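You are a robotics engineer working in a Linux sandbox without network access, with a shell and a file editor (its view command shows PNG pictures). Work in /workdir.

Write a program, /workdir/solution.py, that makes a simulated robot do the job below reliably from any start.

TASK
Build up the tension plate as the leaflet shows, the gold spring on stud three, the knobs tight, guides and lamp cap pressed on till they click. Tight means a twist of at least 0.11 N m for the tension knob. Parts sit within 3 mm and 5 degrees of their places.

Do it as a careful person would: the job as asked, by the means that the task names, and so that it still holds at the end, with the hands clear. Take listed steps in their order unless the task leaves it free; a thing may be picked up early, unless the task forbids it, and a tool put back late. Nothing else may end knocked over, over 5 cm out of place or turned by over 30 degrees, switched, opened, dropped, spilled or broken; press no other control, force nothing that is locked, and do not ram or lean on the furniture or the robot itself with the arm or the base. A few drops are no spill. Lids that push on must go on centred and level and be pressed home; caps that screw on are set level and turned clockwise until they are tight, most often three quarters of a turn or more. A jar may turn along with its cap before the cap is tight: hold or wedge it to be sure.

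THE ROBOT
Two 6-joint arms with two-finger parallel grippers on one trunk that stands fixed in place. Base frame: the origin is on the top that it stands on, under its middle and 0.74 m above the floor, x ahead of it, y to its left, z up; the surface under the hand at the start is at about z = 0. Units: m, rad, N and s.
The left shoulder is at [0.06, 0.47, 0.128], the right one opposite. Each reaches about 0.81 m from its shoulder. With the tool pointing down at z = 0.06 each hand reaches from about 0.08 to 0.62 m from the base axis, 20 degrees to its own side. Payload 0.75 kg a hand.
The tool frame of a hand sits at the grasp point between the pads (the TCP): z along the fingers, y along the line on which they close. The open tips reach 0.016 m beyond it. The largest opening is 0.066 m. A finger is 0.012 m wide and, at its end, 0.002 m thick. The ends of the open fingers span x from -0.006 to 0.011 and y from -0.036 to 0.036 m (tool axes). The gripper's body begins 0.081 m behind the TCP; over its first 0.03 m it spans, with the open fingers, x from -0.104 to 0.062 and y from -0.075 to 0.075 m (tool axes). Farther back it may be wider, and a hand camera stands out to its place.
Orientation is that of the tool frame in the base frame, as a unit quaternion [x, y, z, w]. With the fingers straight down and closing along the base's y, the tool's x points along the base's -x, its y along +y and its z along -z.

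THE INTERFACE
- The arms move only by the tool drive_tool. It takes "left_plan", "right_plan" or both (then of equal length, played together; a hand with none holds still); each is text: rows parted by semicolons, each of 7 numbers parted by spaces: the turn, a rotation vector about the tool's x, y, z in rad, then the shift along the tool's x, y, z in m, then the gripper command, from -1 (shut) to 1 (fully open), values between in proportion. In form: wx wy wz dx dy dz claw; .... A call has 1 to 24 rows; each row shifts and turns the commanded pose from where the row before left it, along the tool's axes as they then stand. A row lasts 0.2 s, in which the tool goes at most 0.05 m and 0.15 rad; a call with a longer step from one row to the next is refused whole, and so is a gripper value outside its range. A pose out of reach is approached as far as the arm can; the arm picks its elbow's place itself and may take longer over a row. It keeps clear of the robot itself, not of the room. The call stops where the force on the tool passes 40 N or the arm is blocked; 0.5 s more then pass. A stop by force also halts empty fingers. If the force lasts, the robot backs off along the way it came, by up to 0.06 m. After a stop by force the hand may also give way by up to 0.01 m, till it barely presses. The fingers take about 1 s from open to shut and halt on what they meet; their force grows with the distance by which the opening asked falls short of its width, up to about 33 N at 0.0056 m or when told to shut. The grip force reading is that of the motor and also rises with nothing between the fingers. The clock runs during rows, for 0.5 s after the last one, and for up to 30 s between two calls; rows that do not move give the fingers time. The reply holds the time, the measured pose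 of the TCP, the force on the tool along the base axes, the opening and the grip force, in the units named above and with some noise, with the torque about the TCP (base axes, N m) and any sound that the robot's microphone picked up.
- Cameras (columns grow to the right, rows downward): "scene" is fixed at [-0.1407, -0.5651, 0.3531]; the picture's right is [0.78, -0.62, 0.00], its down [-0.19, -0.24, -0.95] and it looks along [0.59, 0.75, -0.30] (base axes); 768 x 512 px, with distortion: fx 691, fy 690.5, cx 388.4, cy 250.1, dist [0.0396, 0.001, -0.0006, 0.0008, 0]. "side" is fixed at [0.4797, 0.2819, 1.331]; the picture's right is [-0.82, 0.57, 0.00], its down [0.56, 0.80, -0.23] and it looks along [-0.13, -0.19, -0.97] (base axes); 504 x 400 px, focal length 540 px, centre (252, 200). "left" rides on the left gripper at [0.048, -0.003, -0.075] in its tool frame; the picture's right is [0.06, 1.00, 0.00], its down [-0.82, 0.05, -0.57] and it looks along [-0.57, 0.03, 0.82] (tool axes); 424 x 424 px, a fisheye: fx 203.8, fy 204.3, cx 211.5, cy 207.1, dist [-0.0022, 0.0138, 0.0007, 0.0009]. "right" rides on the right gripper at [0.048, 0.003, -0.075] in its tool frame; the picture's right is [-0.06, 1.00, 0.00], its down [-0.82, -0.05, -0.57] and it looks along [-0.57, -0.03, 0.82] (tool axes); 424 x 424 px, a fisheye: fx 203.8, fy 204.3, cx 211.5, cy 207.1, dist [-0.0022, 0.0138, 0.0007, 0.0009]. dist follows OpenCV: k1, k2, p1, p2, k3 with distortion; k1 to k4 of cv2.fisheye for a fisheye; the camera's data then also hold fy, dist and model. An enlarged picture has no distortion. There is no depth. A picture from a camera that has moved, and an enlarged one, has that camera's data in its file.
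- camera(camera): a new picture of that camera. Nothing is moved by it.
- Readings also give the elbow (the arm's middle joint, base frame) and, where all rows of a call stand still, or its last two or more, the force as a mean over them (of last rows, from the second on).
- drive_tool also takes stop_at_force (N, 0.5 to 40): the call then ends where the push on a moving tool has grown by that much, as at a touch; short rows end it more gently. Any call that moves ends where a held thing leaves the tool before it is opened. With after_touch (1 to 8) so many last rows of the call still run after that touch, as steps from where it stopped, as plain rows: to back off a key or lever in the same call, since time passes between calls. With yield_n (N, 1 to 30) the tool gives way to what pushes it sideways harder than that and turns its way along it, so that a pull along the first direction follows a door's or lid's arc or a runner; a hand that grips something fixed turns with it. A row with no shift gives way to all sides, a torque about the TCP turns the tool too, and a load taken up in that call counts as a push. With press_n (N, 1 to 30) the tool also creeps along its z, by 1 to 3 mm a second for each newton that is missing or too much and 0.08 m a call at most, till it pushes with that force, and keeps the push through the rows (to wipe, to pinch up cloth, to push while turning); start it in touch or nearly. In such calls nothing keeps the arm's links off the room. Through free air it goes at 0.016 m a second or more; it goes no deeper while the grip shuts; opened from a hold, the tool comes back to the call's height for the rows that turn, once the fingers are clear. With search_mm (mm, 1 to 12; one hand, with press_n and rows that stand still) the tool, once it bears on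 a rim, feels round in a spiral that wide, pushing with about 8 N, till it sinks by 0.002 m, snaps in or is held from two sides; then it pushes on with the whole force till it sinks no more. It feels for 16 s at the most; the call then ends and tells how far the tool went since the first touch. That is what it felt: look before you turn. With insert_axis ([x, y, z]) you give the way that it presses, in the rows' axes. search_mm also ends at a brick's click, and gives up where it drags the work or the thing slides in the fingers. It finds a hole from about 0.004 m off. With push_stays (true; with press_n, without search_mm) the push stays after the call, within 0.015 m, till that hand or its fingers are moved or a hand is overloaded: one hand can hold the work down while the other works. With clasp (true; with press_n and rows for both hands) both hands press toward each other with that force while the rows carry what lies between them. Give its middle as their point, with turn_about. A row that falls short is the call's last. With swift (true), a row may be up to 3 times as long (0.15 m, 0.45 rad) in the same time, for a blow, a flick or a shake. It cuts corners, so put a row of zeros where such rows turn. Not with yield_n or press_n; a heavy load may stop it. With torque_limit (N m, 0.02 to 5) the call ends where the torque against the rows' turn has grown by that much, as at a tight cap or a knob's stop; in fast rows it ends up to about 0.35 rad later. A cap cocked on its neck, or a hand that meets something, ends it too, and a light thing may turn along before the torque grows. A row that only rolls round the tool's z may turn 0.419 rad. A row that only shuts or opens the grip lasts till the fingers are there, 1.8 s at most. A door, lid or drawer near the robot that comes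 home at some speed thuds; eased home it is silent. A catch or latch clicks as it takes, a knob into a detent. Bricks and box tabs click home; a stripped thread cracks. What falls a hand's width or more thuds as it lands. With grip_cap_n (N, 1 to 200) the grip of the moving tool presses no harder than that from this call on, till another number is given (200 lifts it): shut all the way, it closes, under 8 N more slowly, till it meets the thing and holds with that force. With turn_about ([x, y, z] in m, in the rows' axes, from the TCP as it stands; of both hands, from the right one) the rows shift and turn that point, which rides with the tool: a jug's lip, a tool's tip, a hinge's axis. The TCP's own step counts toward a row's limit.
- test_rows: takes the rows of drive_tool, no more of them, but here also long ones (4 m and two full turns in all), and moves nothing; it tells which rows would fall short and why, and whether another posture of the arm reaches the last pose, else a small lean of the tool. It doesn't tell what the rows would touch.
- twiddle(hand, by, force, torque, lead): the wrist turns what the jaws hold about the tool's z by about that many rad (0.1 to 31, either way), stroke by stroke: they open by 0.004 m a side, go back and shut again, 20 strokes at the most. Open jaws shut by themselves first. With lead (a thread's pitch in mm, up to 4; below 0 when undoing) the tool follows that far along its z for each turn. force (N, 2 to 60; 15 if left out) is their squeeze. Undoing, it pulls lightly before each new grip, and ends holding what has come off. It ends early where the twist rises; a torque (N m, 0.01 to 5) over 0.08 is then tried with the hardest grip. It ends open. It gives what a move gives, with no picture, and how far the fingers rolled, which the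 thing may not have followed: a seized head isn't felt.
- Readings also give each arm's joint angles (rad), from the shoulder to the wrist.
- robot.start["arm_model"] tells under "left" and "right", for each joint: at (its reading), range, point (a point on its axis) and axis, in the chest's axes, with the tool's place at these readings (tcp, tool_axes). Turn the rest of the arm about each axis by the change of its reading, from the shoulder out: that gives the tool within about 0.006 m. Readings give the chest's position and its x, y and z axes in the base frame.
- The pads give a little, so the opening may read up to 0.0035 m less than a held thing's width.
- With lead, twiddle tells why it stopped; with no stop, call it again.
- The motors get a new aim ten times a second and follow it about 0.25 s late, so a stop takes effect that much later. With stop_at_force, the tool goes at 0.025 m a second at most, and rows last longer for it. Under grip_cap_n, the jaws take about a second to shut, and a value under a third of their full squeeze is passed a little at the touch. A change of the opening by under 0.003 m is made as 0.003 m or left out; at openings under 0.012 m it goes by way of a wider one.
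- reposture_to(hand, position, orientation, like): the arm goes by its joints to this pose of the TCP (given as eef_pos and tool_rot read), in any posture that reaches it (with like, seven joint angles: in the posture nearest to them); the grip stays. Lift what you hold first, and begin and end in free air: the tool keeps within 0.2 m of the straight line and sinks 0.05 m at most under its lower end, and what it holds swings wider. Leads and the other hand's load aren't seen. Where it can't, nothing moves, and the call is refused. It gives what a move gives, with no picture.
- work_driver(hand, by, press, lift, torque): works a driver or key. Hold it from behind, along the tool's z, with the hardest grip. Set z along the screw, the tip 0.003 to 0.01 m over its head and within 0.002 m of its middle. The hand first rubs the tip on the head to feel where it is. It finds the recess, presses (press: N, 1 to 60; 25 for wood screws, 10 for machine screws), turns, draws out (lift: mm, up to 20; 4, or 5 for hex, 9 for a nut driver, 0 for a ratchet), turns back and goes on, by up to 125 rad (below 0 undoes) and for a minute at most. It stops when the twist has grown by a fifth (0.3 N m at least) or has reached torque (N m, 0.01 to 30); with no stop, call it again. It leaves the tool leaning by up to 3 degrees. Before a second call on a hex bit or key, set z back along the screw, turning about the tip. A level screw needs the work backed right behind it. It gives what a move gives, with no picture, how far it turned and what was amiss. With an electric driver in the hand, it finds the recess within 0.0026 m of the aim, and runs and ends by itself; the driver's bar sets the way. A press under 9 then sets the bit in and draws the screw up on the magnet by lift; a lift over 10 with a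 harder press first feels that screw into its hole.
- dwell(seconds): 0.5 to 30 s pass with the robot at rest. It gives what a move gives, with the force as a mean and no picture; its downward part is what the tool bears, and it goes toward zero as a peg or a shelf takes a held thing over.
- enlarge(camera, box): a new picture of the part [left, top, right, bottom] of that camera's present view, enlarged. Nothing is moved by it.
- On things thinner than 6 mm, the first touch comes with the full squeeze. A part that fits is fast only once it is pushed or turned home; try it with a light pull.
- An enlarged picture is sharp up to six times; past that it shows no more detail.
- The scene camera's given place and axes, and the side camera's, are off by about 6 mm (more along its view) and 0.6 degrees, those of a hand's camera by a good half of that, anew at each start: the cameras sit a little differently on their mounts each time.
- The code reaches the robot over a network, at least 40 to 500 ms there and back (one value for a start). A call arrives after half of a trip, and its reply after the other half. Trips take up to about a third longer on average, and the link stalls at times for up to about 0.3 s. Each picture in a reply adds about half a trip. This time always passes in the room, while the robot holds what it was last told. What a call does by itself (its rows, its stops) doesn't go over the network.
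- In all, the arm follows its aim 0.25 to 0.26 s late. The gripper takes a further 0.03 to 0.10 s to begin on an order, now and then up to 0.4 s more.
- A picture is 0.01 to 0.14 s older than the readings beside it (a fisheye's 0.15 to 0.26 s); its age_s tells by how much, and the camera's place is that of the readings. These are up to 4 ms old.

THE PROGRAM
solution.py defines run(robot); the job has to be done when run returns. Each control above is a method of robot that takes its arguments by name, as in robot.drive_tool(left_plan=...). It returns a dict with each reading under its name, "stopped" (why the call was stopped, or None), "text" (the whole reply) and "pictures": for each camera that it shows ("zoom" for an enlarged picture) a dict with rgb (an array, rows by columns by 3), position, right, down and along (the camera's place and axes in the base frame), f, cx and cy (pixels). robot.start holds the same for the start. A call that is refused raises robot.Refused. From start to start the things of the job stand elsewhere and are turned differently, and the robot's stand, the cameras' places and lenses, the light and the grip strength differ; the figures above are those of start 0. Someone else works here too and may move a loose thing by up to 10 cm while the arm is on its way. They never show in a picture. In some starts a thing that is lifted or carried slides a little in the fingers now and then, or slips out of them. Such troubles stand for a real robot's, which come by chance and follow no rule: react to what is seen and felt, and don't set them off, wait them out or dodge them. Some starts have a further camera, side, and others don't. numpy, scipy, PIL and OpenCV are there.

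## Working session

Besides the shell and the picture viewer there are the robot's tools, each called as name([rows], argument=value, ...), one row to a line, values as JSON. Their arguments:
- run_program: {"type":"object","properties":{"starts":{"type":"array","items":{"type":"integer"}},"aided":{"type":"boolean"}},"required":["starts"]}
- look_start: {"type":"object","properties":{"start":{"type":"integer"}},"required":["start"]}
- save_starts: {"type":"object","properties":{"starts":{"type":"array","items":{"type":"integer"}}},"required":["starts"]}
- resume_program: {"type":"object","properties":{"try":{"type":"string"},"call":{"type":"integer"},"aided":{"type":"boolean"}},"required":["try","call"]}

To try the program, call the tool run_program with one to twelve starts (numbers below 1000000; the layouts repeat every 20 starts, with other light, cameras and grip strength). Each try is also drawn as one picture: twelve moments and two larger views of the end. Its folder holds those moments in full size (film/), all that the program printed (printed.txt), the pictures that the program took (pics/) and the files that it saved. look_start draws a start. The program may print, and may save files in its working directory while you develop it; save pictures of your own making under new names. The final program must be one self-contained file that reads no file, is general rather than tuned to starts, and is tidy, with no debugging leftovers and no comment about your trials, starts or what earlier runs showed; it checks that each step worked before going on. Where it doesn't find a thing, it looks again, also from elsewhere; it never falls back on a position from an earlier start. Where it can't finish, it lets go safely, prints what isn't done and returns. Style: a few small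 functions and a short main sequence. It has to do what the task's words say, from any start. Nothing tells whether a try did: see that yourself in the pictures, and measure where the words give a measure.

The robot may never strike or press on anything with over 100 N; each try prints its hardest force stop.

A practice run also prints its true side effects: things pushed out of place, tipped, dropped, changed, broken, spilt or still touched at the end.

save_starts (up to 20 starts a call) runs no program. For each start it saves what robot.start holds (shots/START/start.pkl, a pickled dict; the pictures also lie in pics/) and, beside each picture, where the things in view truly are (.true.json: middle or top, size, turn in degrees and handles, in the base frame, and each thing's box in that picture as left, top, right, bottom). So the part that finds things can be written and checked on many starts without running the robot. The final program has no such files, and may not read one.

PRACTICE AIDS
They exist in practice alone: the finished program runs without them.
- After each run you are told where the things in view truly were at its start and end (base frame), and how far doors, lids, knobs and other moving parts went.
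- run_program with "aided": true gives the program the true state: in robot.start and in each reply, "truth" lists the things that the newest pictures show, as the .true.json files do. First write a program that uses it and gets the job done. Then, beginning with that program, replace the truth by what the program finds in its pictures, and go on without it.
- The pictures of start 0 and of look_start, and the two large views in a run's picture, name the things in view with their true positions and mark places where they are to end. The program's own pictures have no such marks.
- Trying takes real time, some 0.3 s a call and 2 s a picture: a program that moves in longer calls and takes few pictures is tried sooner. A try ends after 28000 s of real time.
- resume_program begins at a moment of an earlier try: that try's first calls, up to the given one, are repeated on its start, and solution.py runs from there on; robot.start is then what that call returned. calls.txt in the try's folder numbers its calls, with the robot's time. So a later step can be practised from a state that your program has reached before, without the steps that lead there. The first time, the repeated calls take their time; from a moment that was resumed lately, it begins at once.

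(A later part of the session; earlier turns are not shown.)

```bash
cd /workdir && cat dev/e_parts.py dev/f_plan.py
```

```text
# ---------------------------------------------------------------- the parts

class Kind:
    """A round part. Its outline and the circles on its top and bottom are given as (radius, height) in mm from the
    end that goes down; hold is the height at which the fingertips take it."""

    def __init__(self, name, colour, outline, top, bottom, hold):
        self.name, self.colour, self.hold = name, colour, hold / 1000
        self.rings = [(r / 1000, h / 1000, side) for side, rings in ((1, top), (-1, bottom)) for r, h in rings]
        self.outline = np.array([(0, outline[0][1]), *outline, (0, outline[-1][1])]) / 1000
        self.radius, self.height = self.outline.max(0)
        self.middle, self.opening = UP * self.height / 2, 2 * self.radius + .014

    def edges(self, eye):
        """Points and tangents of the edges that are seen from `eye`, all in the part's own frame."""
        points, tangents = self.silhouette(eye)
        for r, h, side in self.rings:
            if angle(eye - UP * h, UP * side) < 1:
                a = np.linspace(0, 2 * np.pi, int(r * 5000) + 12, endpoint=False)
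                points = np.vstack([points, np.c_[r * np.cos(a), r * np.sin(a), h + 0 * a]])
                tangents = np.vstack([tangents, np.c_[-np.sin(a), np.cos(a), 0 * a]])
        return points, tangents

    def silhouette(self, eye):
        (r, h), rho, phi = self.outline.T, np.hypot(*eye[:2]), np.arctan2(eye[1], eye[0])
        nr, nh = unit(np.c_[np.diff(h), -np.diff(r)]).T
        rows = []
        for k in range(1, len(r) - 1):
            a = np.linspace(0, 2 * np.pi, int(r[k] * 7000), endpoint=False)
            facing = [nr[j] * (rho * np.cos(a) - r[k]) + nh[j] * (eye[2] - h[k]) for j in (k - 1, k)]
            rows += [(r[k], h[k], b, nr[k - 1] + nr[k], nh[k - 1] + nh[k], -np.sin(phi + b), np.cos(phi + b), 0)
                     for b in a[facing[0] * facing[1] < 0]]
            graze = (r[k] - nh[k] * (eye[2] - h[k]) / nr[k]) / rho if abs(nr[k]) > .01 else 2
            if abs(graze) < 1:
                n = int(np.hypot(r[k + 1] - r[k], h[k + 1] - h[k]) * 1000 * min(1, 1.5 * rho / np.linalg.norm(eye)))
                rows += [(r[k] + (r[k + 1] - r[k]) * t, h[k] + (h[k + 1] - h[k]) * t, b, nr[k], nh[k],
                          -nh[k] * np.cos(phi + b), -nh[k] * np.sin(phi + b), nr[k])
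                         for t in (np.arange(n) + .5) / max(n, 1) for b in (np.arccos(graze), -np.arccos(graze))]
        rows = np.array(rows)
        c, s = np.cos(phi + rows[:, 2]), np.sin(phi + rows[:, 2])
        points, tangents = np.c_[rows[:, 0] * c, rows[:, 0] * s, rows[:, 1]], rows[:, 5:]
        rays = unit(points - eye)
        out = unit(np.cross(rays, tangents))
        side = np.sign((out * np.c_[rows[:, 3] * c, rows[:, 3] * s, rows[:, 4]]).sum(1))[:, None]
        beside = (points + .0002 * out * side)[:, None] + rays[:, None] * np.arange(-.03, .03, .0005)[:, None]
        free = ~(np.hypot(beside[..., 0], beside[..., 1]) < np.interp(beside[..., 2], h[1:-1], r[1:-1], 0, 0)).any(1)
        return points[free], (tangents * side)[free]


WASHER = Kind('felt washer', 'red', [(13, 0), (13, 4)], [(13, 4)], [], -1.5)
DISC = Kind('tension disc', 'blue', [(16, 0), (16, .6), (13, 4), (16, 7.4), (16, 8)], [(16, 8)], [(16, 0)], -1)
SEAT = Kind('spring seat', 'neutral', [(13, 0), (13, 8)], [(13, 8), (3.3, 2.1)], [(13, 0), (3.6, 0)], 0)
SPRING = Kind('silver spring', 'neutral', [(5.95, .7), (5.95, 17.3)], [(5.95, 17.3)], [(5.95, .7)], 9.5)
GOLD = Kind('gold spring', 'gold', [(5.95, .7), (5.95, 17.3)], [(5.95, 17.3)], [(5.95, .7)], 9.5)
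KNOB = Kind('tension knob', 'neutral', [(12, 0), (12, 15.5), (10.1, 18.5)], [(10.1, 18.5)], [(12, 0), (3.6, 0)], 5)
GUIDE = Kind('thread guide', 'neutral', [(2, 0), (2.7, 1), (2.7, 10), (6.5, 10.01), (6.5, 14), (4.9, 16), (6.5, 18),
                                         (6.5, 26.1), (5.7, 26.9)], [], [], 14)
CAP = Kind('lamp cap', 'green', [(9.5, 0), (9.5, 9), (8.75, 13.8), (6.1, 17.1), (3.1, 19.2)], [(8.75, 13.8)],
           [(9.5, 0), (6.5, 0)], 4)
EITHER_WAY_UP = (WASHER, DISC, SPRING, GOLD)
LYING = [np.array([np.cos(yaw), np.sin(yaw), 0]) for yaw in YAWS]


def tones(view, rgb):
    """Log colour ratios red/green and green/blue and the log brightness, all relative to the plate's."""
    L = np.log(np.maximum(rgb, 0) / view.arm.white + .02)
    return L[..., 0] - L[..., 1], L[..., 1] - L[..., 2], L.mean(-1)


def colour_masks(a, b):
    masks = {'red': (a > .65) & (b < .25), 'blue': b < -.35, 'green': (a < -.35) & (b > .15),
             'gold': (b > .7) & (a < .55) & (a > 0)}
    wood = cv2.medianBlur(np.clip((a + b) * 400, 70, 200).astype(np.uint8), 61) / 400
    tinted = cv2.dilate((masks['blue'] | masks['green']).astype(np.uint8), np.ones((9, 9)))
    masks['neutral'] = (a + b < .42 * wood) & (tinted == 0)
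    return masks


def name_blob(colour, width, length, shade):
    """The kind of part that a blob of this colour, size (mm) and brightness against its ground is."""
    if colour == 'neutral':
        if shade < -.27 and width > 16:
            return KNOB
        if width > 21:
            return SEAT
        return GUIDE if shade > .12 and length > 22 else SPRING
    kind = {'red': WASHER, 'blue': DISC, 'green': CAP, 'gold': GOLD}[colour]
    return kind if length > 1400 * kind.radius else None


def spot_parts(view, around=None, reach=.26):
    """Small things that stand out from the wood, as (kind, place, slant of the view on it)."""
    eye, grid = view.eye[:3, 3], np.arange(-reach, reach, .001)
    plane = frame(p=[*(eye if around is None else around)[:2], .02])
    rgb, valid = view.plan(plane, grid, grid)
    a, b, light = tones(view, rgb)
    found = []
    for colour, mask in colour_masks(a, b).items():
        mask = cv2.morphologyEx((mask & valid).astype(np.uint8), cv2.MORPH_CLOSE, np.ones((3, 3)))
        for contour in cv2.findContours(mask, cv2.RETR_EXTERNAL, cv2.CHAIN_APPROX_NONE)[0]:
            (u, v), size, _ = cv2.minAreaRect(contour)
            if min(size) < 7 or max(size) > 44:
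                continue
            blob = cv2.drawContours(np.zeros_like(mask), [cv2.convexHull(contour)], -1, 1, -1)
            ring = cv2.dilate(blob, np.ones((17, 17))) > cv2.dilate(blob, np.ones((7, 7)))
            warmth, ground = np.median((a + b)[blob > 0]), np.median((a + b)[ring])
            if valid[ring].mean() < .8 or not .12 < ground < .7 or abs(warmth - ground) < .17:
                continue
            kind = name_blob(colour, *sorted(size), np.median(light[blob > 0]) - np.median(light[ring]))
            place = carry(plane, [grid[0] + u / 1000, grid[0] + v / 1000, 0])
            if kind:
                found.append((kind, place, angle(place - eye, -UP)))
    return found


def colour_step(inner, outer):
    """How clearly two colours differ; a mere shadow counts little."""
    d = np.log((np.maximum(outer, 0) + 12) / (np.maximum(inner, 0) + 12))
    light = d.mean(-1, keepdims=True)
    return np.sqrt(np.square(d - light).sum(-1) / .02 ** 2 + (light[..., 0] / .1) ** 2)


def pixels_per_mm(view, T):
    return view.lens['f'] / np.linalg.norm(T[:3, 3]) / 1000


def outline_scores(view, kind, pose, shifts):
    """How well edges support the part's outline when its pose is moved by each of these base-frame shifts."""
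    T = inv(view.eye) @ pose
    points, tangents = (e[::2] for e in kind.edges(inv(T)[:3, 3]))
    step = edge_normals(view, T, points, tangents)[1] * max(1, .7 * pixels_per_mm(view, T))
    uv = project(view.lens, carry(T, points) + (shifts @ view.eye[:3, :3])[:, None])
    rating = colour_step(view.sample(uv - step), view.sample(uv + step))
    return (rating / (rating + 6)).mean(1)


def fit_part(views, kind, pose, doubt):
    """Refine a part's base-frame pose on each view in turn; also gives the share of its edges that was found."""
    shares = []
    for view in views:
        T = inv(view.eye) @ pose
        scale = pixels_per_mm(view, T)
        T, doubt, on = fit_edges(view, T, lambda T: kind.edges(inv(T)[:3, 3]), colour_step, doubt,
                                 [max(1.5, mm * scale) for mm in (1.2, .8, .5, .4)], .08 * scale)
        pose, doubt = view.eye @ T, doubt + spread(.0005, .002)
        shares.append(on.mean())
    return pose, np.mean(shares)


def match_part(views, kind, poses, span, axes=np.eye(3), tilt=.02):
    """The best fit within `span` (along these axes) of any of the poses, and the share of its edges found."""
    grid = np.array(list(product(*[np.arange(-round(s / step), round(s / step) + 1) * step
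                                   for s, step in zip(span, (.001, .001, .002))])))
    scores = np.array([sum(outline_scores(view, kind, pose, grid @ axes.T) for view in views) for pose in poses])
    scores -= .03 * np.square(grid / span).sum(1)
    fits = []
    for k in np.argsort(-scores.max(1))[:3]:
        doubt = spread(0, (.2, .08, 1e-4) if abs(poses[k][2, 2]) < .5 and len(poses) > 1 else (tilt, tilt, 1e-4))
        shift = poses[k][:3, :3].T @ axes * np.minimum(np.divide(span, 2), .001)
        doubt[:3, :3] = shift @ shift.T
        fits.append(fit_part(views, kind, frame(p=axes @ grid[scores[k].argmax()]) @ poses[k], doubt))
    return max(fits, key=lambda fit: fit[1])


def track_part(view, kind, pose, span, tilt=.02):
    """Find a part again in one view, which tells little of shifts along its line of sight."""
    sight = unit(carry(pose, kind.middle) - view.eye[:3, 3])
    across = unit(np.cross(view.eye[:3, 1], sight))
    return match_part([view], kind, [pose], [span, span, .0009], np.c_[across, np.cross(sight, across), sight], tilt)


def coil_texture(view, pose):
    """How much fine detail there is where a spring in this pose would show its coils."""
    T = inv(view.eye) @ pose
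    grey, scale = np.log(np.maximum(view.rgb, 0) + 10).mean(-1), pixels_per_mm(view, T)
    detail = np.abs(cv2.GaussianBlur(grey, (0, 0), .15 * scale) - cv2.GaussianBlur(grey, (0, 0), .45 * scale))
    a, h = np.meshgrid(np.arctan2(*inv(T)[1::-1, 3]) + np.linspace(-1, 1, 15), np.linspace(.002, .016, 30))
    return np.median(view.sample(project(view.lens, carry(T, np.dstack([.0058 * np.cos(a), .0058 * np.sin(a), h]))), detail))


def resting(kind, place, axis):
    """The pose of a part with its middle at `place` and its upper end along `axis`."""
    side = unit(np.cross(UP, axis)) if abs(axis[2]) < .9 else np.array([0., 1., 0.])
    R = np.c_[np.cross(side, axis), side, axis]
    return frame(R, place - R @ kind.middle)


def attitudes(kind):
    """The directions in which the upper end of a loose part may point."""
    if kind in EITHER_WAY_UP:
        return [UP] + LYING[:12] * (kind is not WASHER)
    return [UP] * (kind is not GUIDE) + [-UP] + LYING


def crossing(views, places):
    """The point nearest to the lines of sight on these places."""
    eyes = [view.eye[:3, 3] for view in views]
    across = [np.eye(3) - np.outer(unit(p - eye), unit(p - eye)) for p, eye in zip(places, eyes)]
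    return np.linalg.solve(sum(across), sum(A @ eye for A, eye in zip(across, eyes)))


# ---------------------------------------------------------------- planning

DEGREES = np.arange(-180, 180, 5)
PITCHES = np.array([frame(DOWN @ rot([0, pitch, 0])) for pitch in np.radians(DEGREES)])
SPINS = np.array([frame(rot(UP * yaw)) for yaw in YAWS])
POOR_VIEW = np.maximum(-DEGREES, 0) / 4  # the cost of fitting a part with the camera on the low side
RELAY_COST = 7
TRAY_HALF, TRAY_TOP = np.array([.1, .086]), .021
HAND_POINTS = np.vstack([BODY, finger_points(.028, (.012, .026, .04, .055, .07))])
Route = namedtuple('Route', 'cost picker grip fitter pitch')


class Bench:
    """The arms and what is known of the things around them."""

    def __init__(self, robot):
        self.arms = [Arm(robot, 'left'), Arm(robot, 'right')]
        self.plate = None
        self.trays = []  # poses of the boards that the parts come on
        self.loose = []  # (kind, place) of the parts still to be fitted
        self.snags = []  # tool poses that something unseen stood in the way of
        self.asides = cycle((0, .05, -.05))

    def use(self, arm):
        """Take the other arm out of this one's way."""
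        self.arms[self.arms[0] is arm].park()
        return arm

    def clearance(self, poses):
        """How far the hand stays from everything but the thing between its fingers."""
        posts = [(*p[:2], .018, .086) for p in carry(self.plate, STUDS)]
        posts += [(*p[:2], .012, .05) for p in carry(self.plate, [*HOLES, LAMP])]
        posts += [(*p[:2], kind.radius + .004, p[2] + .014) for kind, p in self.loose]
        room, tips, P = room_around(poses), carry(poses, GRIP[None])[:, 0], carry(poses, HAND_POINTS)
        for x, y, radius, top in posts:
            gaps = np.maximum(np.hypot(P[..., 0] - x, P[..., 1] - y) - radius, P[..., 2] - top).min(1)
            room = np.minimum(room, np.where(flat_distance(tips, [x, y, 0]) < .02, 1, gaps))
        return room

    def crowding(self, poses, opening):
        """The cost of having the open fingers near the side of the plate or a tray, or where they snagged before."""
        points, cost = finger_points(opening, np.arange(0, .03, .004)), np.zeros(poses.shape[:-2])
        for slab, half in [(self.plate, PLATE_HALF)] + [(tray, TRAY_HALF) for tray in self.trays]:
            P = carry(inv(slab) @ poses, points)
            beside = (np.abs(P[..., :2].mean(-2)) > half).any(-1) & (P[..., 2].min(-1) < 0)
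            room = np.maximum((np.abs(P[..., :2]) - half).max(-1), P[..., 2]).min(-1)
            cost += beside * np.maximum(.005 - room, 0) ** 2 / .001 ** 2
        for snag in self.snags:
            cost += 100 * (np.linalg.norm(carry(poses, GRIP[None])[..., 0, :] - carry(snag, GRIP), axis=-1) < .006)
        return cost

    def cost(self, arm, poses):
        """How awkward each of these tool poses is: 0 is easy, and it is infinite if it can't be taken."""
        flat = poses.reshape(-1, 4, 4)
        slope = np.abs(flat[:, 2, 1])
        cost = np.where((slope < .3) & (lean(flat) < .72), (lean(flat) + slope) / .1, np.inf)
        some = cost < np.inf
        if some.any():
            room = self.clearance(flat[some])
            cost[some] += arm.strain(flat[some]) + np.where(room < 0, np.inf, np.maximum(.015 - room, 0) / .003)
        return cost.reshape(poses.shape[:-2])

    def easiest(self, arm, poses, extra=0):
        cost = self.cost(arm, poses) + extra
        if cost.min() == np.inf:
            raise Trouble(f'the {arm.side} arm finds no way to reach there')
        return poses.reshape(-1, 4, 4)[cost.argmin()]

    def pivot(self, place, height, roll, upright):
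        """An arm and a pose at this height over a place in which it can roll its wrist so far both ways.
        The hand leans the less for it, the greater `upright` is."""
        leans = [np.zeros(3)] + [by * np.array([np.cos(a), np.sin(a), 0])
                                 for by in (.04, .08, .12, .16, .22, .3, .45, .6) for a in YAWS[::2]]
        poses = np.array([turned(hanging(place, yaw), by, place) for by in leans for yaw in YAWS]) @ frame(p=-height * UP)
        rolled = poses[:, None] @ np.array([frame(rot(UP * by)) for by in np.linspace(-roll, roll, 9)])
        free = self.clearance(rolled.reshape(-1, 4, 4)).reshape(-1, 9).min(1) > .003
        cost = np.array([np.where(free & (np.abs(arm.rough_postures(poses)[:, 5]) < 2.85 - roll), arm.strain(poses), np.inf)
                         + lean(poses) * upright + flat_distance(place, arm.shoulder) for arm in self.arms])
        if cost.min() == np.inf:
            raise Trouble('no hand can turn above a part')
        k, best = np.unravel_index(cost.argmin(), cost.shape)
        return self.use(self.arms[k]), poses[best]


def lean(poses):
    return np.arccos(np.clip(-poses[..., 2, 2], -1, 1))


def is_lying(pose):
    return abs(pose[2, 2]) < .7


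def lowest_tip(poses, opening):
    """The height of the lowest corner of the fingertips."""
    return carry(poses, cube(GRIP, np.array([.005, opening / 2, 0])))[..., 2].min(-1)


def pick_opening(kind, pose):
    return kind.opening - .008 * is_lying(pose)


def grips_at(height):
    """Tool poses in a part's frame with the fingertips on its axis, by their pitch to it and their turn about it."""
    return frame(p=UP * height) @ SPINS @ PITCHES[:, None] @ frame(p=-GRIP)


def grips(kind, pose):
    """Tool poses that take a resting part. The first of them, one row for each pitch, leave the upper end of a part
    that is not upright free for the other hand; a lying part can also be taken farther up."""
    lying, rows = is_lying(pose), []
    for hold in (.001, .5 * kind.height, .85 * kind.height) if lying else [kind.hold if pose[2, 2] > 0 else .0065]:
        rows.append(pose @ grips_at(hold))
        rows[-1][..., 2, 3] += carry(pose, UP * hold)[2] - .004 * lying - lowest_tip(rows[-1], pick_opening(kind, pose))
    return np.vstack(rows)


def grip_costs(bench, kind, pose, lift=0.):
    """The cost of the easiest grip in each row, for both arms, if the part must also be held this much higher."""
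    poses = grips(kind, pose)
    extra = np.where(lean(poses) < .62, bench.crowding(poses, pick_opening(kind, pose)), np.inf)
    costs = [[bench.cost(arm, raised(poses, height)) for height in {0, lift}] for arm in bench.arms]
    return (np.max(costs, 1) + extra).min(-1)


def route(bench, take, put, one_grip):
    """The cheapest way with these grip costs: in one grip, or else from hand to hand."""
    if one_grip:
        k, row = np.unravel_index((take + put).argmin(), take.shape)
        return Route((take + put).min(), bench.arms[k], row, bench.arms[k], row)
    take = take[:, :len(PITCHES)]
    ways = [Route(take[k].min() + put[1 - k].min(), bench.arms[k], take[k].argmin(), bench.arms[1 - k], put[1 - k].argmin())
            for k in (0, 1)]
    return min(ways, key=lambda way: way.cost)


def stages(kind, spots, axes):
    """Poses in which a part rests on these spots with its upper end along these axes."""
    return [resting(kind, spot + UP * (kind.height / 2 if axis[2] else kind.radius), axis) for spot in spots for axis in axes]


def relay(bench, kind, pose, take, put, spots):
    """The cheapest way to a set-down on one of the spots, counting the way on from there, and the pose at the spot."""
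    options = []
    for stage in stages(kind, spots, LYING[::4] if is_lying(pose) else [pose[:3, 2]]):
        between = grip_costs(bench, kind, stage)
        way, onward = route(bench, take, between, True), route(bench, between, put, stage[2, 2] > .7)
        options.append((way._replace(cost=way.cost + RELAY_COST + onward.cost), stage))
    return options


def free_spots(arm):
    """Some places in the middle of the bench where the wood is bare and flat."""
    grid, spots = np.arange(-.2, .2, .002), []
    plane = frame(p=[.28, 0, .01])
    arm.travel(hanging([.28, .048 * arm.sign, .255], arm.sign * np.pi / 2))
    view = arm.look()
    rgb, valid = view.plan(plane, grid, grid)
    a, b, light = tones(view, cv2.GaussianBlur(rgb, (0, 0), .8))
    step = sum(cv2.morphologyEx(t, cv2.MORPH_GRADIENT, np.ones((4, 4))) for t in (a, b, .4 * light))
    bare = valid & (step < .12) & (a + b > .12)
    room = cv2.distanceTransform(bare.astype(np.uint8), cv2.DIST_L2, 5) * .002
    X, Y = np.meshgrid(grid, grid)
    places = carry(plane, np.dstack([X, Y, 0 * X - .004]))
    room *= (places[..., 0] > .14) & (places[..., 0] < .44)
    dbg_save('spots', (view, rgb, step, room.copy()))
    while room.max() > .026 and len(spots) < 12:
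        spots.append(places.reshape(-1, 3)[room.argmax()].copy())
        room *= flat_distance(places, spots[-1]) > .04
    return spots


def meeting(giver, taker, kind, pitch):
    """Where the giver should hold the part for the taker, and the taker's grip in the part's frame."""
    holds = grips_at(kind.hold)[pitch]
    R = (giver.load @ holds)[:, :3, :3]
    misfit = np.abs(R[:, 1, 1]) if kind.radius > .009 else 1 - np.abs(R[:, 1, 1]) + np.maximum(R[:, 2, 0], 0)
    turns = np.array([frame(R) for R in Rotation.random(4000, random_state=0).as_matrix()])
    best = (np.inf, None, None)
    for hold, x, y in product(holds[misfit < misfit.min() + .02], (.24, .3, .36), (-.06, 0, .06)):
        gives = frame(p=[x, y, .22]) @ turns @ frame(p=-GRIP)
        takes = gives @ giver.load @ hold
        cost = 2 * lean(takes) / .1 + lean(gives) / .1
        for arm, poses in ((giver, gives), (taker, takes), (taker, takes @ frame(p=-.1 * UP))):
            apart = (poses[:, 1, 2] * arm.sign < .05) & (room_around(poses) > .04)
            cost += np.where(apart, arm.strain(poses), np.inf)
        if cost.min() < best[0]:
            best = (cost.min(), gives[cost.argmin()], hold)
    if best[0] == np.inf:
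        raise Trouble(f'the hands find no way to pass on the {kind.name}')
    return best[1:]
```

```bash
cd /workdir && cat dev/g_hand.py
```

```text
# ---------------------------------------------------------------- finding things

def note_parts(bench, views):
    """Add the parts that these views show to the bench's list, each as it is seen from most nearly above."""
    for kind, place, slant in sorted((part for view in views for part in spot_parts(view)), key=lambda part: part[2]):
        known = any(flat_distance(place, p) < .025 for _, p in bench.loose)
        if not known and slant < .75 and .1 < place[0] < .56 and abs(place[1]) < .58:
            bench.loose.append((kind, place))


def note_trays(bench):
    """Where the two trays lie, told from the rows of parts that stand on them."""
    for kinds in (((DISC,), (SEAT,)), ((SPRING, GOLD), (KNOB,))):
        rows = [[place for kind, place in bench.loose if kind in row] for row in kinds]
        if all(rows):
            middle, outer = (np.median(row, axis=0) for row in rows)
            bench.trays.append(frame(rot(UP * np.arctan2(*(outer - middle)[1::-1])), [*middle[:2], TRAY_TOP]))


def survey(bench):
    """List the loose parts anew, each time looking from other places."""
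    aside, bench.loose = next(bench.asides), []
    note_parts(bench, [view for arm in bench.arms for view in sweep(bench.use(arm), aside)])
    dbg('parts', aside, len(bench.loose), [(k.name, p[:2] * 1e3) for k, p in bench.loose])


def look_twice(arm, T, place, after=lambda: None):
    """Two close pictures of a place from either side, by a roll of the wrist about the pose T."""
    arm.claw = 1.
    arm.travel(T @ frame(rot(-1.3 * UP)))
    views = [arm.look(cube(place, .02))]
    after()
    arm.must(arm.roll(2.6))
    views.append(arm.look(cube(place, .02)))
    after()
    return views


def measure(bench, kind, place):
    """The pose of the part of this kind at about this place, or None if it isn't there."""
    views = look_twice(*bench.pivot(place, .095, 1.3, 10), place)
    seen = [min(spot_parts(view, place, .06), key=lambda part: flat_distance(part[1], place), default=None) for view in views]
    if None in seen or kind not in [part[0] for part in seen]:
        dbg('not seen', kind.name, place * 1e3, [s and s[0].name for s in seen])
        dbg_save('unseen', (views, kind, place))
        return None
    middle, span = crossing(views, [part[1] for part in seen]), np.array([.004, .004, .008])
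    fits = [match_part(views, kind, [resting(kind, middle, axis) for axis in axes], span)
            for axes in (attitudes(kind)[:1], attitudes(kind)[1:]) if axes]
    pose, share = max(fits, key=lambda fit: fit[1] + .08 * (fit[0][2, 2] > .9))
    dbg('measured', kind.name, 'spot', place * 1e3, 'foot', pose[:3, 3] * 1e3, 'axis', pose[:3, 2], np.array([f[1] for f in fits]))
    dbg_save('measure', (views, kind, fits[0][0], pose))
    axis = unit(pose[:3, 2] * [1, 1, 0]) if is_lying(pose) else UP * np.sign(pose[2, 2])
    return resting(kind, carry(pose, kind.middle), axis) if share > .3 else None


def find(bench, kind, near):
    """The pose of a loose part of this kind. If none is where it was seen, the bench is searched again."""
    for search in range(4):
        if search:
            survey(bench)
        likely = [part for part in bench.loose if part[0] is kind or search > 1 and part[0].colour == kind.colour]
        for part in sorted(likely, key=lambda part: flat_distance(part[1], near) + (part[0] is not kind)):
            pose = measure(bench, kind, part[1])
            if pose is not None or part[0] is kind:
                bench.loose = [other for other in bench.loose if other is not part]
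            if pose is not None:
                return pose
    raise Trouble(f'no {kind.name} was found')


def move_plate(bench, P):
    """Take P as the plate's pose. Its tilt is known better from before, unless it has clearly changed."""
    if angle(P[:3, 2], bench.plate[:3, 2]) < .004:
        P = frame(rot(UP * (heading(P) - heading(bench.plate))) @ bench.plate[:3, :3], P[:3, 3])
    bench.plate = P


def refit_plate(bench, arm):
    """Measure the plate anew from where the hand is, so that both are known in the same terms."""
    expected = rim_in_view(arm, bench.plate, [arm.pose])[0]
    if expected > .35:
        view = arm.look()
        T, _, sides = fit_plate(view, bench.plate, spread((.005, .005, .001), (.003, .003, .03)), (6, 4, 3, 2, 1.5, 1.5))
        dbg('   plate', gap(bench.plate, view.eye @ T) * 1e3, sides, round(expected, 2))
        if min(sides[::2].max(), sides[1::2].max()) < max(.17, .33 * expected):
            raise Trouble('the plate is no longer where it was')
        move_plate(bench, view.eye @ T)


def follow_plate(bench, arm):
    """Look at the whole plate from afar, in case it was moved. Tells how far it was."""
    before, options = bench.plate, [arm.q]
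    for attempt in range(6):
        options = viewpoints(arm, bench.plate) or options
        arm.travel(arm.fk(options[attempt * len(options) // 6]))
        view = arm.look()
        _, guess = search_plate(view, bench.plate[:3, 3], .14, heading(before) + np.arange(-1.5, 1.51, .04))
        for start in (bench.plate, guess):
            T, _, sides = fit_plate(view, start, spread((.02, .02, .002), (.01, .01, .07)))
            dbg('   whole plate', gap(before, view.eye @ T) * 1e3, sides)
            if sides.min() > .3 and sides.mean() > .6:
                move_plate(bench, view.eye @ T)
                return flat_distance(carry(before, RIM), carry(bench.plate, RIM)).max()
        move_plate(bench, guess)
    bench.plate = before
    raise Trouble('the plate can not be found again')


# ---------------------------------------------------------------- handling parts

def check_load(arm, kind, tilt=.015):
    """Measure how the part lies in the fingers; it is trouble if they don't hold it."""
    view = arm.look(cube(carry(arm.pose @ arm.load, kind.middle), .016))
    expected = view.tool @ arm.load
    pose, share = track_part(view, kind, expected, .004, tilt)
    dbg('   load', kind.name, (inv(view.tool) @ pose)[:3, 3] * 1e3, 'change', gap(expected, pose) * [1e3, 1e3, 1e3, 57, 57, 57], round(share, 2), arm.reading('opening'))
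    dbg_save('load', (view, kind, expected, pose))
    if share < .22 or not .002 < arm.reading('opening') < 2 * kind.radius + .003:
        raise Trouble(f'the {kind.name} is not held properly')
    arm.load = inv(view.tool) @ pose


def approach(arm, kind, pose, T, way, opening):
    """Come along `way` to the tool pose T, corrected by a last look at the part.
    Gives the part's pose, or None if the fingers meet something on the way."""
    arm.claw = opening / .033 - 1
    arm.travel(frame(p=-.03 * way) @ T)
    view = arm.look(cube(carry(pose, kind.middle), .02))
    seen, share = track_part(view, kind, pose, .006)
    by = carry(seen, kind.middle) - carry(pose, kind.middle)
    dbg('  grasp', arm.side, 'lean', round(np.degrees(lean(T))), 'stretch', round(np.linalg.norm(arm.wrist(T)), 3), 'moved', by * 1e3, round(share, 2))
    dbg_save('grasp', (view, kind, pose, seen))
    if share < .22:
        raise Trouble(f'the {kind.name} is no longer where it was')
    goal = carry(T, GRIP) + by
    for _ in range(2):
        met = arm.close_in(GRIP, goal, (18, 11, 6, 2, 0, 0), 12, way)
        dbg('   at', (carry(arm.pose, GRIP) - goal) * 1e3, met and 'STOP')
        if not met or (goal - carry(arm.pose, GRIP)) @ way < .0028:
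            return frame(p=by) @ pose
    return None


def shut_on(arm, kind, pose):
    """Shut the fingers on a part, which the pads centre and square up."""
    if not .002 < arm.set_jaws(0, 20 if kind is WASHER else 200) < 2 * kind.radius + .003:
        raise Trouble(f'the fingers missed the {kind.name}')
    load = inv(arm.pose) @ pose
    axis = unit(load[:3, 2] * [1, kind.height < kind.radius, 1])
    across = unit(np.cross([0, 1, 0], axis))
    R = np.c_[across, np.cross(axis, across), axis]
    arm.load = frame(R, carry(load, kind.middle) * [1, 0, 1] - R @ kind.middle)


def pick(bench, arm, kind, pose, row):
    """Take up a resting part with one of the grips in this row."""
    options, opening = grips(kind, pose)[row], pick_opening(kind, pose)
    T = bench.easiest(bench.use(arm), options, bench.crowding(options, opening))
    seen = approach(arm, kind, pose, T, -UP, opening)
    if seen is None:
        bench.snags.append(T)
        bench.loose.append((kind, carry(pose, kind.middle)))
        raise Trouble(f'something stands in the way of the fingers beside the {kind.name}')
    shut_on(arm, kind, seen)
    arm.withdraw(UP * .05)
    check_load(arm, kind)


def release(arm, kind, way=UP):
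    arm.load = None
    arm.set_jaws(kind.opening)
    arm.withdraw(way * .05)


def set_down(bench, arm, kind, stage):
    """Lower the held part to about this pose until it rests on the wood, and let go."""
    T = bench.easiest(arm, stage @ SPINS @ inv(arm.load))
    arm.travel(raised(T, .03))
    for _ in range(5):
        height = arm.pose[2, 3]
        left = height - T[2, 3] + .012
        stopped = arm.shift(-UP * left, rows=int(left / .003) + 1, stop_at_force=5)
        dbg('   touch', (arm.pose @ arm.load)[:3, 3] * 1e3, arm.reading('ft_force'), stopped and 'STOP')
        if not stopped or height - arm.pose[2, 3] < .002:
            break
    bench.loose.append((kind, carry(arm.pose @ arm.load, kind.middle)))
    release(arm, kind)


def put_away(bench, arm, kind):
    """Set the held part down on the nearest thing to hand that is bare wood."""
    options = stages(kind, free_spots(bench.use(arm)), [UP, -UP] + LYING[::4])
    if not options:
        raise Trouble(f'there is no room to put the {kind.name} down')
    set_down(bench, arm, kind, min(options, key=lambda stage: bench.cost(arm, stage @ SPINS @ inv(arm.load)).min()))


def hand_over(giver, taker, kind, pitch):
    """Pass the part to the other hand, which takes it by its upper end."""
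    G, hold = meeting(giver, taker, kind, pitch)
    giver.move(raised(giver.pose, .2 - giver.pose[2, 3]), G)
    check_load(giver, kind)
    pose = giver.pose @ giver.load
    T = pose @ hold @ frame(p=-.09 * UP)
    T = T @ frame(rot(-UP * (taker.rough_postures(T[None]) * taker.mirror)[0, 5]))
    views = look_twice(taker, T, carry(pose, kind.middle))
    seen, share = match_part(views, kind, [pose], np.full(3, .006), tilt=.03)
    dbg('   offered', gap(pose, seen) * [1e3, 1e3, 1e3, 57, 57, 57], round(share, 2))
    dbg_save('offer', (views, kind, pose, seen))
    if share > .22:
        seen = approach(taker, kind, seen, seen @ hold, (seen @ hold)[:3, 2], kind.opening)
    if share <= .22 or seen is None:
        raise Trouble(f'the {kind.name} could not be passed to the other hand')
    shut_on(taker, kind, seen)
    release(giver, kind, -giver.pose[:3, 2])
    giver.park()
    check_load(taker, kind)
```

```bash
cd /workdir && cat dev/h_job.py dev/x_dbg.py; cat tmp/lib.py tmp/s3.py
```

```text
# ---------------------------------------------------------------- the job

# A step puts a part on a site of the plate. Heights above the plate: foot is where the part's lower end comes to rest
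# when it is set on, gate where that end meets the stud or hole, floor the lowest that the fingertips may go.
Step = namedtuple('Step', 'name kind site foot gate floor')
STEPS = [Step(f'{kind.name} on stud {n + 1}', kind, STUDS[n], foot, STUD_HEIGHT, floor)
         for kinds, foot, floor in (([WASHER] * 3, 0, .0008), ([DISC] * 3, .004, .0008), ([SEAT] * 3, .012, .0128),
                                    ([SPRING, SPRING, GOLD], .014, .0215), ([KNOB] * 3, .038, 0))
         for n, kind in enumerate(kinds)]
STEPS += [Step(f'{GUIDE.name} in hole {n + 1}', GUIDE, HOLES[n], -.01, 0, .001) for n in range(3)]
STEPS += [Step(CAP.name, CAP, LAMP, 0, .01, .001)]
THREAD, PITCH = .006, .001  # how far a knob goes down its stud, in all and by one turn
STROKE = 5.4                # how far the wrist turns a knob at a time


def above(bench, step, height):
    """The pose at this height over the step's site."""
    return bench.plate @ frame(p=step.site + UP * height)


def fetch(bench, step):
    """Get a part for this step into the hand that will fit it, by way of the bench or the other hand if need be."""
    kind, goal = step.kind, above(bench, step, step.foot)
    near = goal[:3, 3]
    for relays in range(3):
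        pose = find(bench, kind, near)
        take = grip_costs(bench, kind, pose)
        put = grip_costs(bench, kind, goal, step.gate + .016 - step.foot) + POOR_VIEW
        way, stage = route(bench, take, put, pose[2, 2] > .7), None
        dbg(' route', round(way.cost, 1), way.picker.side, DEGREES[way.grip], way.fitter.side, DEGREES[way.pitch], 'least', round(take.min() + put.min(), 1))
        if way.cost > take.min() + put.min() + RELAY_COST + 3 + 10 * relays:
            spots = free_spots(bench.use(bench.arms[take.min(1).argmin()]))
            way, stage = min([(way, None)] + relay(bench, kind, pose, take, put, spots), key=lambda option: option[0].cost)
            dbg(' relay', len(spots), round(way.cost, 1), way.picker.side, way.grip // 72, DEGREES[way.grip % 72], stage is not None and stage[:3, 2:].T.ravel())
        if way.cost == np.inf:
            break
        pick(bench, way.picker, kind, pose, way.grip)
        if stage is None:
            if way.fitter is not way.picker:
                hand_over(way.picker, way.fitter, kind, way.pitch)
            return way.fitter
        set_down(bench, way.picker, kind, stage)
        near = stage[:3, 3]
    raise Trouble(f'the {kind.name} is out of reach')


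def feel_foot(arm, gate):
    """Touch down beside the opening. The height of the touch tells how far the part is along the camera's line of
    sight, which a picture does not."""
    foot = arm.load[:3, 3]
    arm.close_in(foot, gate + .0045 * arm.pose[:3, 1], (11, 7, 4, 2), 8)
    arm.creep(4, -UP)
    held = arm.pose @ arm.load
    error, sight = held[2, 3] - gate[2], held[:3, 3] - (arm.pose @ arm.mount)[:3, 3]
    dbg('   felt', (held[:3, 3] - gate) * 1e3, extra(arm))
    if abs(error) < .003:
        arm.load = inv(arm.pose) @ frame(p=-sight * error / sight[2]) @ held
    arm.withdraw(UP * .016)


def lower(bench, arm, step):
    """Lower the held part onto its stud or into its hole, feeling for the way in if need be. Tells whether it is in."""
    gate, down = above(bench, step, step.gate)[:3, 3], -bench.plate[:3, 2]
    shallow = step.kind in (KNOB, GUIDE)
    if shallow:
        feel_foot(arm, gate)
    foot = arm.load[:3, 3]
    fingers = lowest_tip(arm.pose, step.kind.opening) - carry(arm.pose, foot)[2]
    depth = step.gate - max(step.foot + .0008, step.floor - fingers)
    gaps = [-mm for mm in (2, 5, 9, 16, 24, 31, 36) if mm < depth * 1000 - 2] + [-depth * 1000] * 2
    arm.close_in(foot, gate, (11, 8, 6, 4, 2, 1), way=down)
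    dbg('   gate', (carry(arm.pose, foot) - gate) * 1e3, 'tilt', (arm.pose @ arm.load)[:2, 2] * 57)
    for search in range(2):
        if search:
            arm.creep(6, down, search_mm=3)
            dbg('   search', (carry(arm.pose, foot) - gate) * 1e3, extra(arm))
        if not (shallow and search):
            arm.close_in(foot, gate, gaps, 8, down)
        dbg('   down', (carry(arm.pose, foot) - gate) * 1e3, 'of', round(depth * 1e3, 1), arm.reading('ft_force'), arm.reply['stopped'] and 'STOP')
        if (carry(arm.pose, foot) - gate) @ down > (.002 if shallow else .005):
            return True
    return False


def insert(bench, arm, step):
    """Bring the held part to its site, set it on and let go."""
    def options(height):
        return above(bench, step, height) @ SPINS @ inv(arm.load)

    over = options(step.gate + .016)
    cost = bench.cost(arm, options(step.foot)) + bench.cost(arm, over)
    spin = (cost + 8 * np.maximum(.8 - rim_in_view(arm, bench.plate, over), 0)).argmin()
    if cost[spin] == np.inf:
        raise Trouble(f'the {step.kind.name} can not be brought to its place')
    dbg('  insert', arm.side, 'cost', round(cost[spin], 1), 'stretch', round(np.linalg.norm(arm.wrist(over[spin])), 3), 'lean', round(np.degrees(lean(over[spin]))))
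    bench.use(arm).travel(options(.06)[spin])
    refit_plate(bench, arm)
    for attempt in range(3):
        if step.gate < .03 or attempt:
            arm.move(options(step.gate + .018)[spin])
            refit_plate(bench, arm)
        check_load(arm, step.kind, .05 if attempt else .015)
        free = arm.wrench
        if lower(bench, arm, step):
            if arm.wrench[2] - free[2] > 4:
                arm.bear(0, arm.load[:3, 3], free)
            return release(arm, step.kind)
        arm.withdraw(UP * .02)
    raise Trouble(f'the {step.kind.name} would not go on')


def inspect(bench, step):
    """How far above the step's foot height its part sits, or None if it isn't there."""
    kind = step.kind
    place = above(bench, step, step.foot + kind.height / 2)[:3, 3]
    arm, T = bench.pivot(place, .095, 1.3, 10)
    views = look_twice(arm, T, place, lambda: refit_plate(bench, arm))
    pose = above(bench, step, step.foot)
    if kind in (SPRING, GOLD):
        dbg('  inspect', kind.name, np.array([coil_texture(view, pose) for view in views]) * 100)
        dbg_save('inspect', (views, kind, pose, pose))
        return 0. if np.mean([coil_texture(view, pose) for view in views]) > .028 else None
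    seen, share = match_part(views, kind, [pose], np.array([.002, .002, .008]))
    dbg('  inspect', kind.name, arm.side, gap(pose, seen) * [1e3, 1e3, 1e3, 57, 57, 57], round(share, 2))
    dbg_save('inspect', (views, kind, pose, seen))
    return gap(pose, seen)[2] if share > .38 else None


def pull_tight(arm):
    """Turn the knob on with the full grip, a little at a time, bearing down to keep the plate from turning along.
    Tells whether the twist grew to well over 0.11 N m."""
    arm.must(arm.roll(.1))
    friction, twists = max(arm.wrench[5], .03), [0.]
    arm.set_jaws(0)
    arm.bear(7, GRIP, arm.wrench)
    while min(twists[-2:]) < .17 and len(twists) < (24 if max(twists) > .07 else 7):
        arm.must(arm.roll(.05))
        twists.append(arm.wrench[5] - friction)
    dbg('   twist', round(friction, 2), np.array(twists))
    return min(twists[-2:]) >= .17


def centre_on_knob(arm, goal):
    """Bring the open fingers round the knob, with the wrist's axis on its stud."""
    axis = UP * GRIP[2]
    miss = carry(arm.pose, axis) - goal
    if np.hypot(*miss[:2]) > .002 or abs(miss[2]) > .003:
        if miss[2] < .01:
            arm.withdraw(UP * .014)
        arm.close_in(axis, goal, (20, 12, 8, 5, 2, 0, 0), 12)
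        dbg('    centred', miss * 1e3, (carry(arm.pose, axis) - goal) * 1e3)
        if carry(arm.pose, axis)[2] > goal[2] + .005:
            raise Trouble('the fingers do not get round the knob')


def tighten(bench, step, rise):
    """Screw the knob down stroke by stroke with a light grip, and pull it tight once it gets stiff."""
    arm, T = bench.pivot(above(bench, step, step.foot + KNOB.hold)[:3, 3], GRIP[2], STROKE / 2, 100)
    dbg('  tighten', arm.side, 'lean', round(np.degrees(lean(T)), 1), 'stretch', round(np.linalg.norm(arm.wrist(T)), 3))
    arm.claw = KNOB.opening / .033 - 1
    arm.travel(raised(T, .035))
    refit_plate(bench, arm)
    middle, stiff = arm.read[5], False
    for stroke in range(20):
        arm.must(arm.roll((middle - arm.read[5]) * arm.mirror[5] - STROKE / 2))
        centre_on_knob(arm, above(bench, step, step.foot + KNOB.hold + max(rise, -THREAD))[:3, 3])
        if stiff and pull_tight(arm):
            return release(arm, KNOB)
        if not .018 < arm.set_jaws(0, 12) < .028:
            raise Trouble('the knob is not on its stud')
        wound, span = arm.read[5], (middle - arm.read[5]) * arm.mirror[5] + STROKE / 2
        stiff = arm.roll(span, .3, span * PITCH / 2 / np.pi, torque_limit=.12) or rise < -THREAD - .001
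        rise -= abs(arm.read[5] - wound) * PITCH / 2 / np.pi
        dbg('   stroke', stroke, 'rise', round(rise * 1e3, 1), 'q6', round(arm.read[5], 2), arm.wrench, arm.reading('opening'), str(stiff)[:70])
        arm.set_jaws(KNOB.opening)
    raise Trouble('the knob does not get tight')


def press_home(bench, step):
    """Press on the part's top with the shut fingers, harder and harder until it clicks. Tells whether it did."""
    def top():
        return above(bench, step, step.foot + step.kind.height)[:3, 3]

    poses = frame(p=top()) @ SPINS @ PITCHES[:, None] @ frame(p=-GRIP)
    arm = bench.use(min(bench.arms, key=lambda arm: (bench.cost(arm, poses) + 20 * lean(poses)).min()))
    arm.claw = -1.
    arm.travel(raised(bench.easiest(arm, poses, 20 * lean(poses)), .035))
    refit_plate(bench, arm)
    arm.close_in(GRIP, top(), (22, 16, 12), 10)
    free, clicks = arm.wrench, arm.clicks
    arm.close_in(GRIP, top(), (9, 7, 5, 3, 1, -1), 5)
    dbg('   top', arm.side, 'lean', round(np.degrees(lean(arm.pose))), (carry(arm.pose, GRIP) - top()) * 1e3, arm.wrench - free)
    for force in (8, 13, 18, 23, 28, 32, 36, 40, 45):
        if arm.clicks > clicks or carry(arm.pose, GRIP)[2] < top()[2] - .004 or arm.bear(force, GRIP, free):
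            break
        dbg('   press', force, (carry(arm.pose, GRIP) - top()) * 1e3, arm.wrench - free, extra(arm))
    arm.bear(0, GRIP, free)
    arm.withdraw(UP * .05)
    return arm.clicks > clicks


def fasten(bench, step, rise):
    """Make a part fast that has been set on and sits this far above its foot height, and see that it is."""
    if step.kind is KNOB:
        tighten(bench, step, rise)
        rise = inspect(bench, step)
        done = rise is not None and rise + THREAD < .002
    elif step.kind in (GUIDE, CAP):
        clicked = press_home(bench, step)
        rise = inspect(bench, step)
        done = rise is not None and rise < (.0025 if clicked else .0007)
    else:
        done = rise < .0028
    if not done:
        raise Trouble(f'the {step.kind.name} does not sit home')


def clear_hands(bench):
    """Take both hands off the work; one that still holds a part keeps it. Gives that arm, if there is one."""
    for arm in bench.arms:
        if arm.reading('opening') < .002:
            arm.load = None
    holder = next((arm for arm in bench.arms if arm.load is not None), None)
    for arm in sorted(bench.arms, key=lambda arm: arm is holder):
        if arm is not holder:
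            arm.load = None
            arm.set_jaws(min(arm.reading('opening') + .014, .066))
        if arm.pose[2, 3] < SAFE or arm is not holder and abs(arm.pose[1, 3]) < .2:
            arm.withdraw(.05 * (UP if arm.pose[2, 3] < SAFE else -arm.pose[:3, 2]))
        if arm is not holder:
            arm.park()
    return holder


def recover(bench, step):
    """Get back to a known state after trouble. Gives an arm that can go on with the part it holds, if there is one."""
    holder = clear_hands(bench)
    moved = follow_plate(bench, bench.use(holder or bench.arms[0]))
    if holder and moved < .005:
        put_away(bench, holder, step.kind)
    return holder if moved >= .005 else None


def carry_out(bench, step, again):
    """Do one step. When it is tried again, it goes on from whatever state it was left in."""
    arm = recover(bench, step) if again else None
    rise = inspect(bench, step) if again and not arm else None
    if rise is None:
        insert(bench, arm or fetch(bench, step), step)
        rise = inspect(bench, step)
    if rise is None:
        raise Trouble(f'the {step.kind.name} is not in its place')
    fasten(bench, step, rise)


def prepare(bench):
    """Find the plate and the parts, and calibrate both arms on the plate."""
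    views, aside = [], next(bench.asides)
    for arm in bench.arms:
        arm.offset, arm.mount = np.zeros(6), arm.given_mount
        arm.park()
    for arm in bench.arms[::-1]:
        views += sweep(bench.use(arm), aside)
        if arm.mount is arm.given_mount:
            raise Trouble('the fingertips could not be seen')
    calibration = Calibration(bench.arms, find_plate(bench, views))
    for arm in bench.arms:
        calibration.extend(bench.use(arm))
    bench.plate = calibration.plate
    note_parts(bench, views)
    note_trays(bench)
    dbg_save('sweep', views)
    dbg('plate', bench.plate[:3, 3] * 1e3, 'heading', round(np.degrees(heading(bench.plate)), 1), 'tilt', bench.plate[:2, 2] * 57, 'misfit', np.square(calibration.misses(calibration.x)).sum(1).round())
    dbg('parts', len(bench.loose), [(k.name, p[:2] * 1e3) for k, p in bench.loose if k in (GUIDE, CAP)], {k.name: sum(k is j for j, _ in bench.loose) for k, _ in bench.loose})


def wind_up(bench, kind):
    """Put down a part that is still held and take both hands out of the way."""
    holder = clear_hands(bench)
    if holder:
        put_away(bench, holder, kind)
        holder.park()


def persist(robot, name, tries, action):
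    """Try an action until it goes through without trouble; it is told whether it is being tried again."""
    for attempt in range(tries):
        try:
            action(attempt > 0)
            return True
        except (Trouble, robot.Refused) as trouble:
            print(f'{name}: {trouble}')
            dbg('TROUBLE', name, trouble)
    return False


def run(robot):
    robot = dbg_start(robot)
    bench, steps = Bench(robot), list(STEPS)
    if persist(robot, 'looking round', 3, lambda again: prepare(bench)):
        while steps and persist(robot, steps[0].name, 8, lambda again: carry_out(bench, steps[0], again)):
            print('done:', steps.pop(0).name)
            dbg_step(bench, steps)
    persist(robot, 'clearing the hands', 3, lambda again: wind_up(bench, steps and steps[0].kind))
    for step in steps:
        print('NOT DONE:', step.name)
    dbg_step(bench, steps)


# ---- development only
import pickle, time, os
np.set_printoptions(precision=2, suppress=True, linewidth=200)
class Counting:
    def __init__(s, robot): s._r = robot; s.start = robot.start; s.Refused = robot.Refused; s.n = 0; s.log = []
    def __getattr__(s, name):
        if name.startswith('_'): raise AttributeError(name)
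        f = getattr(s._r, name)
        def call(**kw):
            r = f(**kw); s.n += 1
            s.log.append((s.n, name, kw, {k: v for k, v in r.items() if k != 'pictures'}))
            return r
        return call
    def __getstate__(s): return {'n': s.n, 'start': s.start, 'log': []}
    def __setstate__(s, d): s.__dict__.update(d)
def _vget(s):
    d = dict(s.__dict__); d.pop('rgb'); return d
def _vset(s, d):
    s.__dict__.update(d); s.rgb = cv2.GaussianBlur(s.lens['rgb'].astype(np.float32), (0, 0), .6)
View.__getstate__ = _vget; View.__setstate__ = _vset
class _P(pickle.Pickler):
    def persistent_id(s, o):
        if isinstance(o, type) and o.__name__ in ('View', 'Arm', 'Calibration', 'Counting', 'Bench', 'Step'): return o.__name__
        if type(o).__name__ == 'Kind': return [k for k, v in globals().items() if v is o and k.isupper()][0]
class _U(pickle.Unpickler):
    def persistent_load(s, n): return globals()[n]
def save(o, f):
    with open(f, 'wb') as h: _P(h).dump(o)
def load(f):
    with open(f, 'rb') as h: return _U(h).load()
def fix_white(D):
    for a in D['arms']:
        if hasattr(a,'white'): continue
        cs=[]
        for v in D['views']:
            if v.arm is not a: continue
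            r,ok=v.plan(D['cal'].plate,np.arange(-.1,.1,.005),np.arange(-.05,.05,.005)); ok&=r.max(2)>90
            if ok.sum()>100: cs.append(np.median(r[ok],0))
        a.white=np.median(cs,0)
def box(p,w): return p+np.array([[x,y,z] for x in(-w,w) for y in(-w,w) for z in(-w/2,w/2)])*[1,1,1]
def say(a,tag): dbg(tag,a.reply['t'],'tips',carry(a.pose,GRIP)*1e3,'F',a.reading('ft_force'),'open',a.reading('opening'),'grip',a.reading('grasp_force'),extra(a))

_R = [None]
def dbg(*a):
    r = _R[0]
    print(f'[{r.n} {next((l[3]["t"] for l in r.log[::-1] if "t" in l[3]), 0):.0f}]' if r is not None and r.log else '', *a, file=open('dbg.txt', 'a'))
def old_bench(robot, f):
    D = load(f); fix_white(D); b = Bench.__new__(Bench); b.arms = D['arms']; b.plate = D['cal'].plate; b.loose = []
    for a in b.arms: a.robot = robot; a.load = None; a.clicks = 0; a.mirror = np.array([-a.sign, 1, 1, -a.sign, 1, -a.sign])
    note_parts(b, D['views'])
    return b
def wake(robot, f):
    b = load(f)
    for a in b.arms: a.robot = robot
    b.asides = cycle((0, .05, -.05))
    return b
def keep(bench):
    import copy
    b = copy.copy(bench); b.__dict__.pop('debug', None); b.__dict__.pop('views', None); b.__dict__.pop('calibration', None); b.asides = None
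    save(b, f'state{_R[0].n}.pkl')

def extra(a): return [l for l in a.reply['text'].split('\n') if not l.startswith(('left', 'right', 'chest', 't:', 'stops so', 'truth'))]

import copy
_S = []
def _freeze(o):
    if isinstance(o, View):
        v = View.__new__(View); v.__dict__.update(o.__dict__); v.arm = copy.copy(o.arm); v.arm.robot = None; v.arm.reply = None
        v.arm.lens = {k: x for k, x in v.arm.lens.items() if k != 'rgb'}; v.rgb = None
        return v
    return type(o)(map(_freeze, o)) if type(o) in (list, tuple) else o
def dbg_save(tag, o):
    if _R[0] is not None: _S.append((_R[0].n, tag, _freeze(o)))
def dump(robot):
    pickle.dump(robot.log, open('log.pkl', 'wb')); save(_S, 'seen.pkl')

_T0 = time.time()
def dbg_start(robot):
    import atexit
    _R[0] = Counting(robot); atexit.register(dump, _R[0])
    return _R[0]
def dbg_step(bench, steps):
    dbg('DONE; next', steps and steps[0].name, 'real', round(time.time() - _T0), 'cpu', round(time.process_time()))
    keep(bench)
    if len(steps) % 3 == 0: dump(_R[0])
import sys,glob; sys.path+=['/workdir/tmp']
for _f in sorted(glob.glob('/workdir/dev/[a-h]_*.py'))+['/workdir/dev/x_dbg.py']: exec(compile(open(_f).read(),_f,'exec'))
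from mont import mont
def bgr(v): return v.lens['rgb'][...,::-1].copy()
def dots(im,uv,c,r=1):
    for u in np.clip(uv,-999,1999): cv2.circle(im,(int(round(u[0]*8)),int(round(u[1]*8))),int(r*8),c,-1,cv2.LINE_AA,3)
def fix_white(D):
    for a in D['arms']:
        if hasattr(a,'white'): continue
        cs=[]
        for v in D['views']:
            if v.arm is not a: continue
            r,ok=v.plan(D['cal'].plate,np.arange(-.1,.1,.005),np.arange(-.05,.05,.005)); ok&=r.max(2)>90
            if ok.sum()>100: cs.append(np.median(r[ok],0))
        a.white=np.median(cs,0)
# usage: s3.py dir:lo-hi[:tags] ...   draws saved views
exec(open('tmp/lib.py').read())
ims=[]; W=int(os.environ.get('W',320))
def draw(view,kind,poses,n):
    im=bgr(view)
    for P,c in zip(poses,((0,255,0),)):
        T=inv(view.eye)@P
        pts,_=kind.edges(inv(T)[:3,3]); dots(im,project(view.lens,carry(T,pts[::2])),c,.9)
    im=cv2.resize(im,(W,W),interpolation=cv2.INTER_AREA); cv2.putText(im,str(n),(5,16),0,.5,(0,255,255),1); ims.append(im)
for a in sys.argv[1:]:
    a=a.split(':'); S=load(glob.glob(f'runs/{a[0]}/seen.pkl' if '_' in a[0] else f'runs/*_start{a[0]}/seen.pkl')[-1]); lo,hi=map(int,a[1].split('-'))
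    for n,tag,d in S:
        if not lo<=n<=hi or (len(a)>2 and tag not in a[2]): continue
        name=f'{a[0]} {n} {tag}'
        if tag in('offer','inspect','measure'):
            for v in d[0]: draw(v,d[1],d[3:],name)
        if tag=='unseen':
            for v in d[0]: draw(v,d[1],[],name)
        if tag in('grasp','load'): draw(d[0],d[1],d[3:],name)
c=min(1280//W,len(ims))
cv2.imwrite('tmp/o.png',np.vstack([np.hstack([i for i in (ims+[ims[0]*0]*8)[k:k+c]]) for k in range(0,len(ims),c)]))
```

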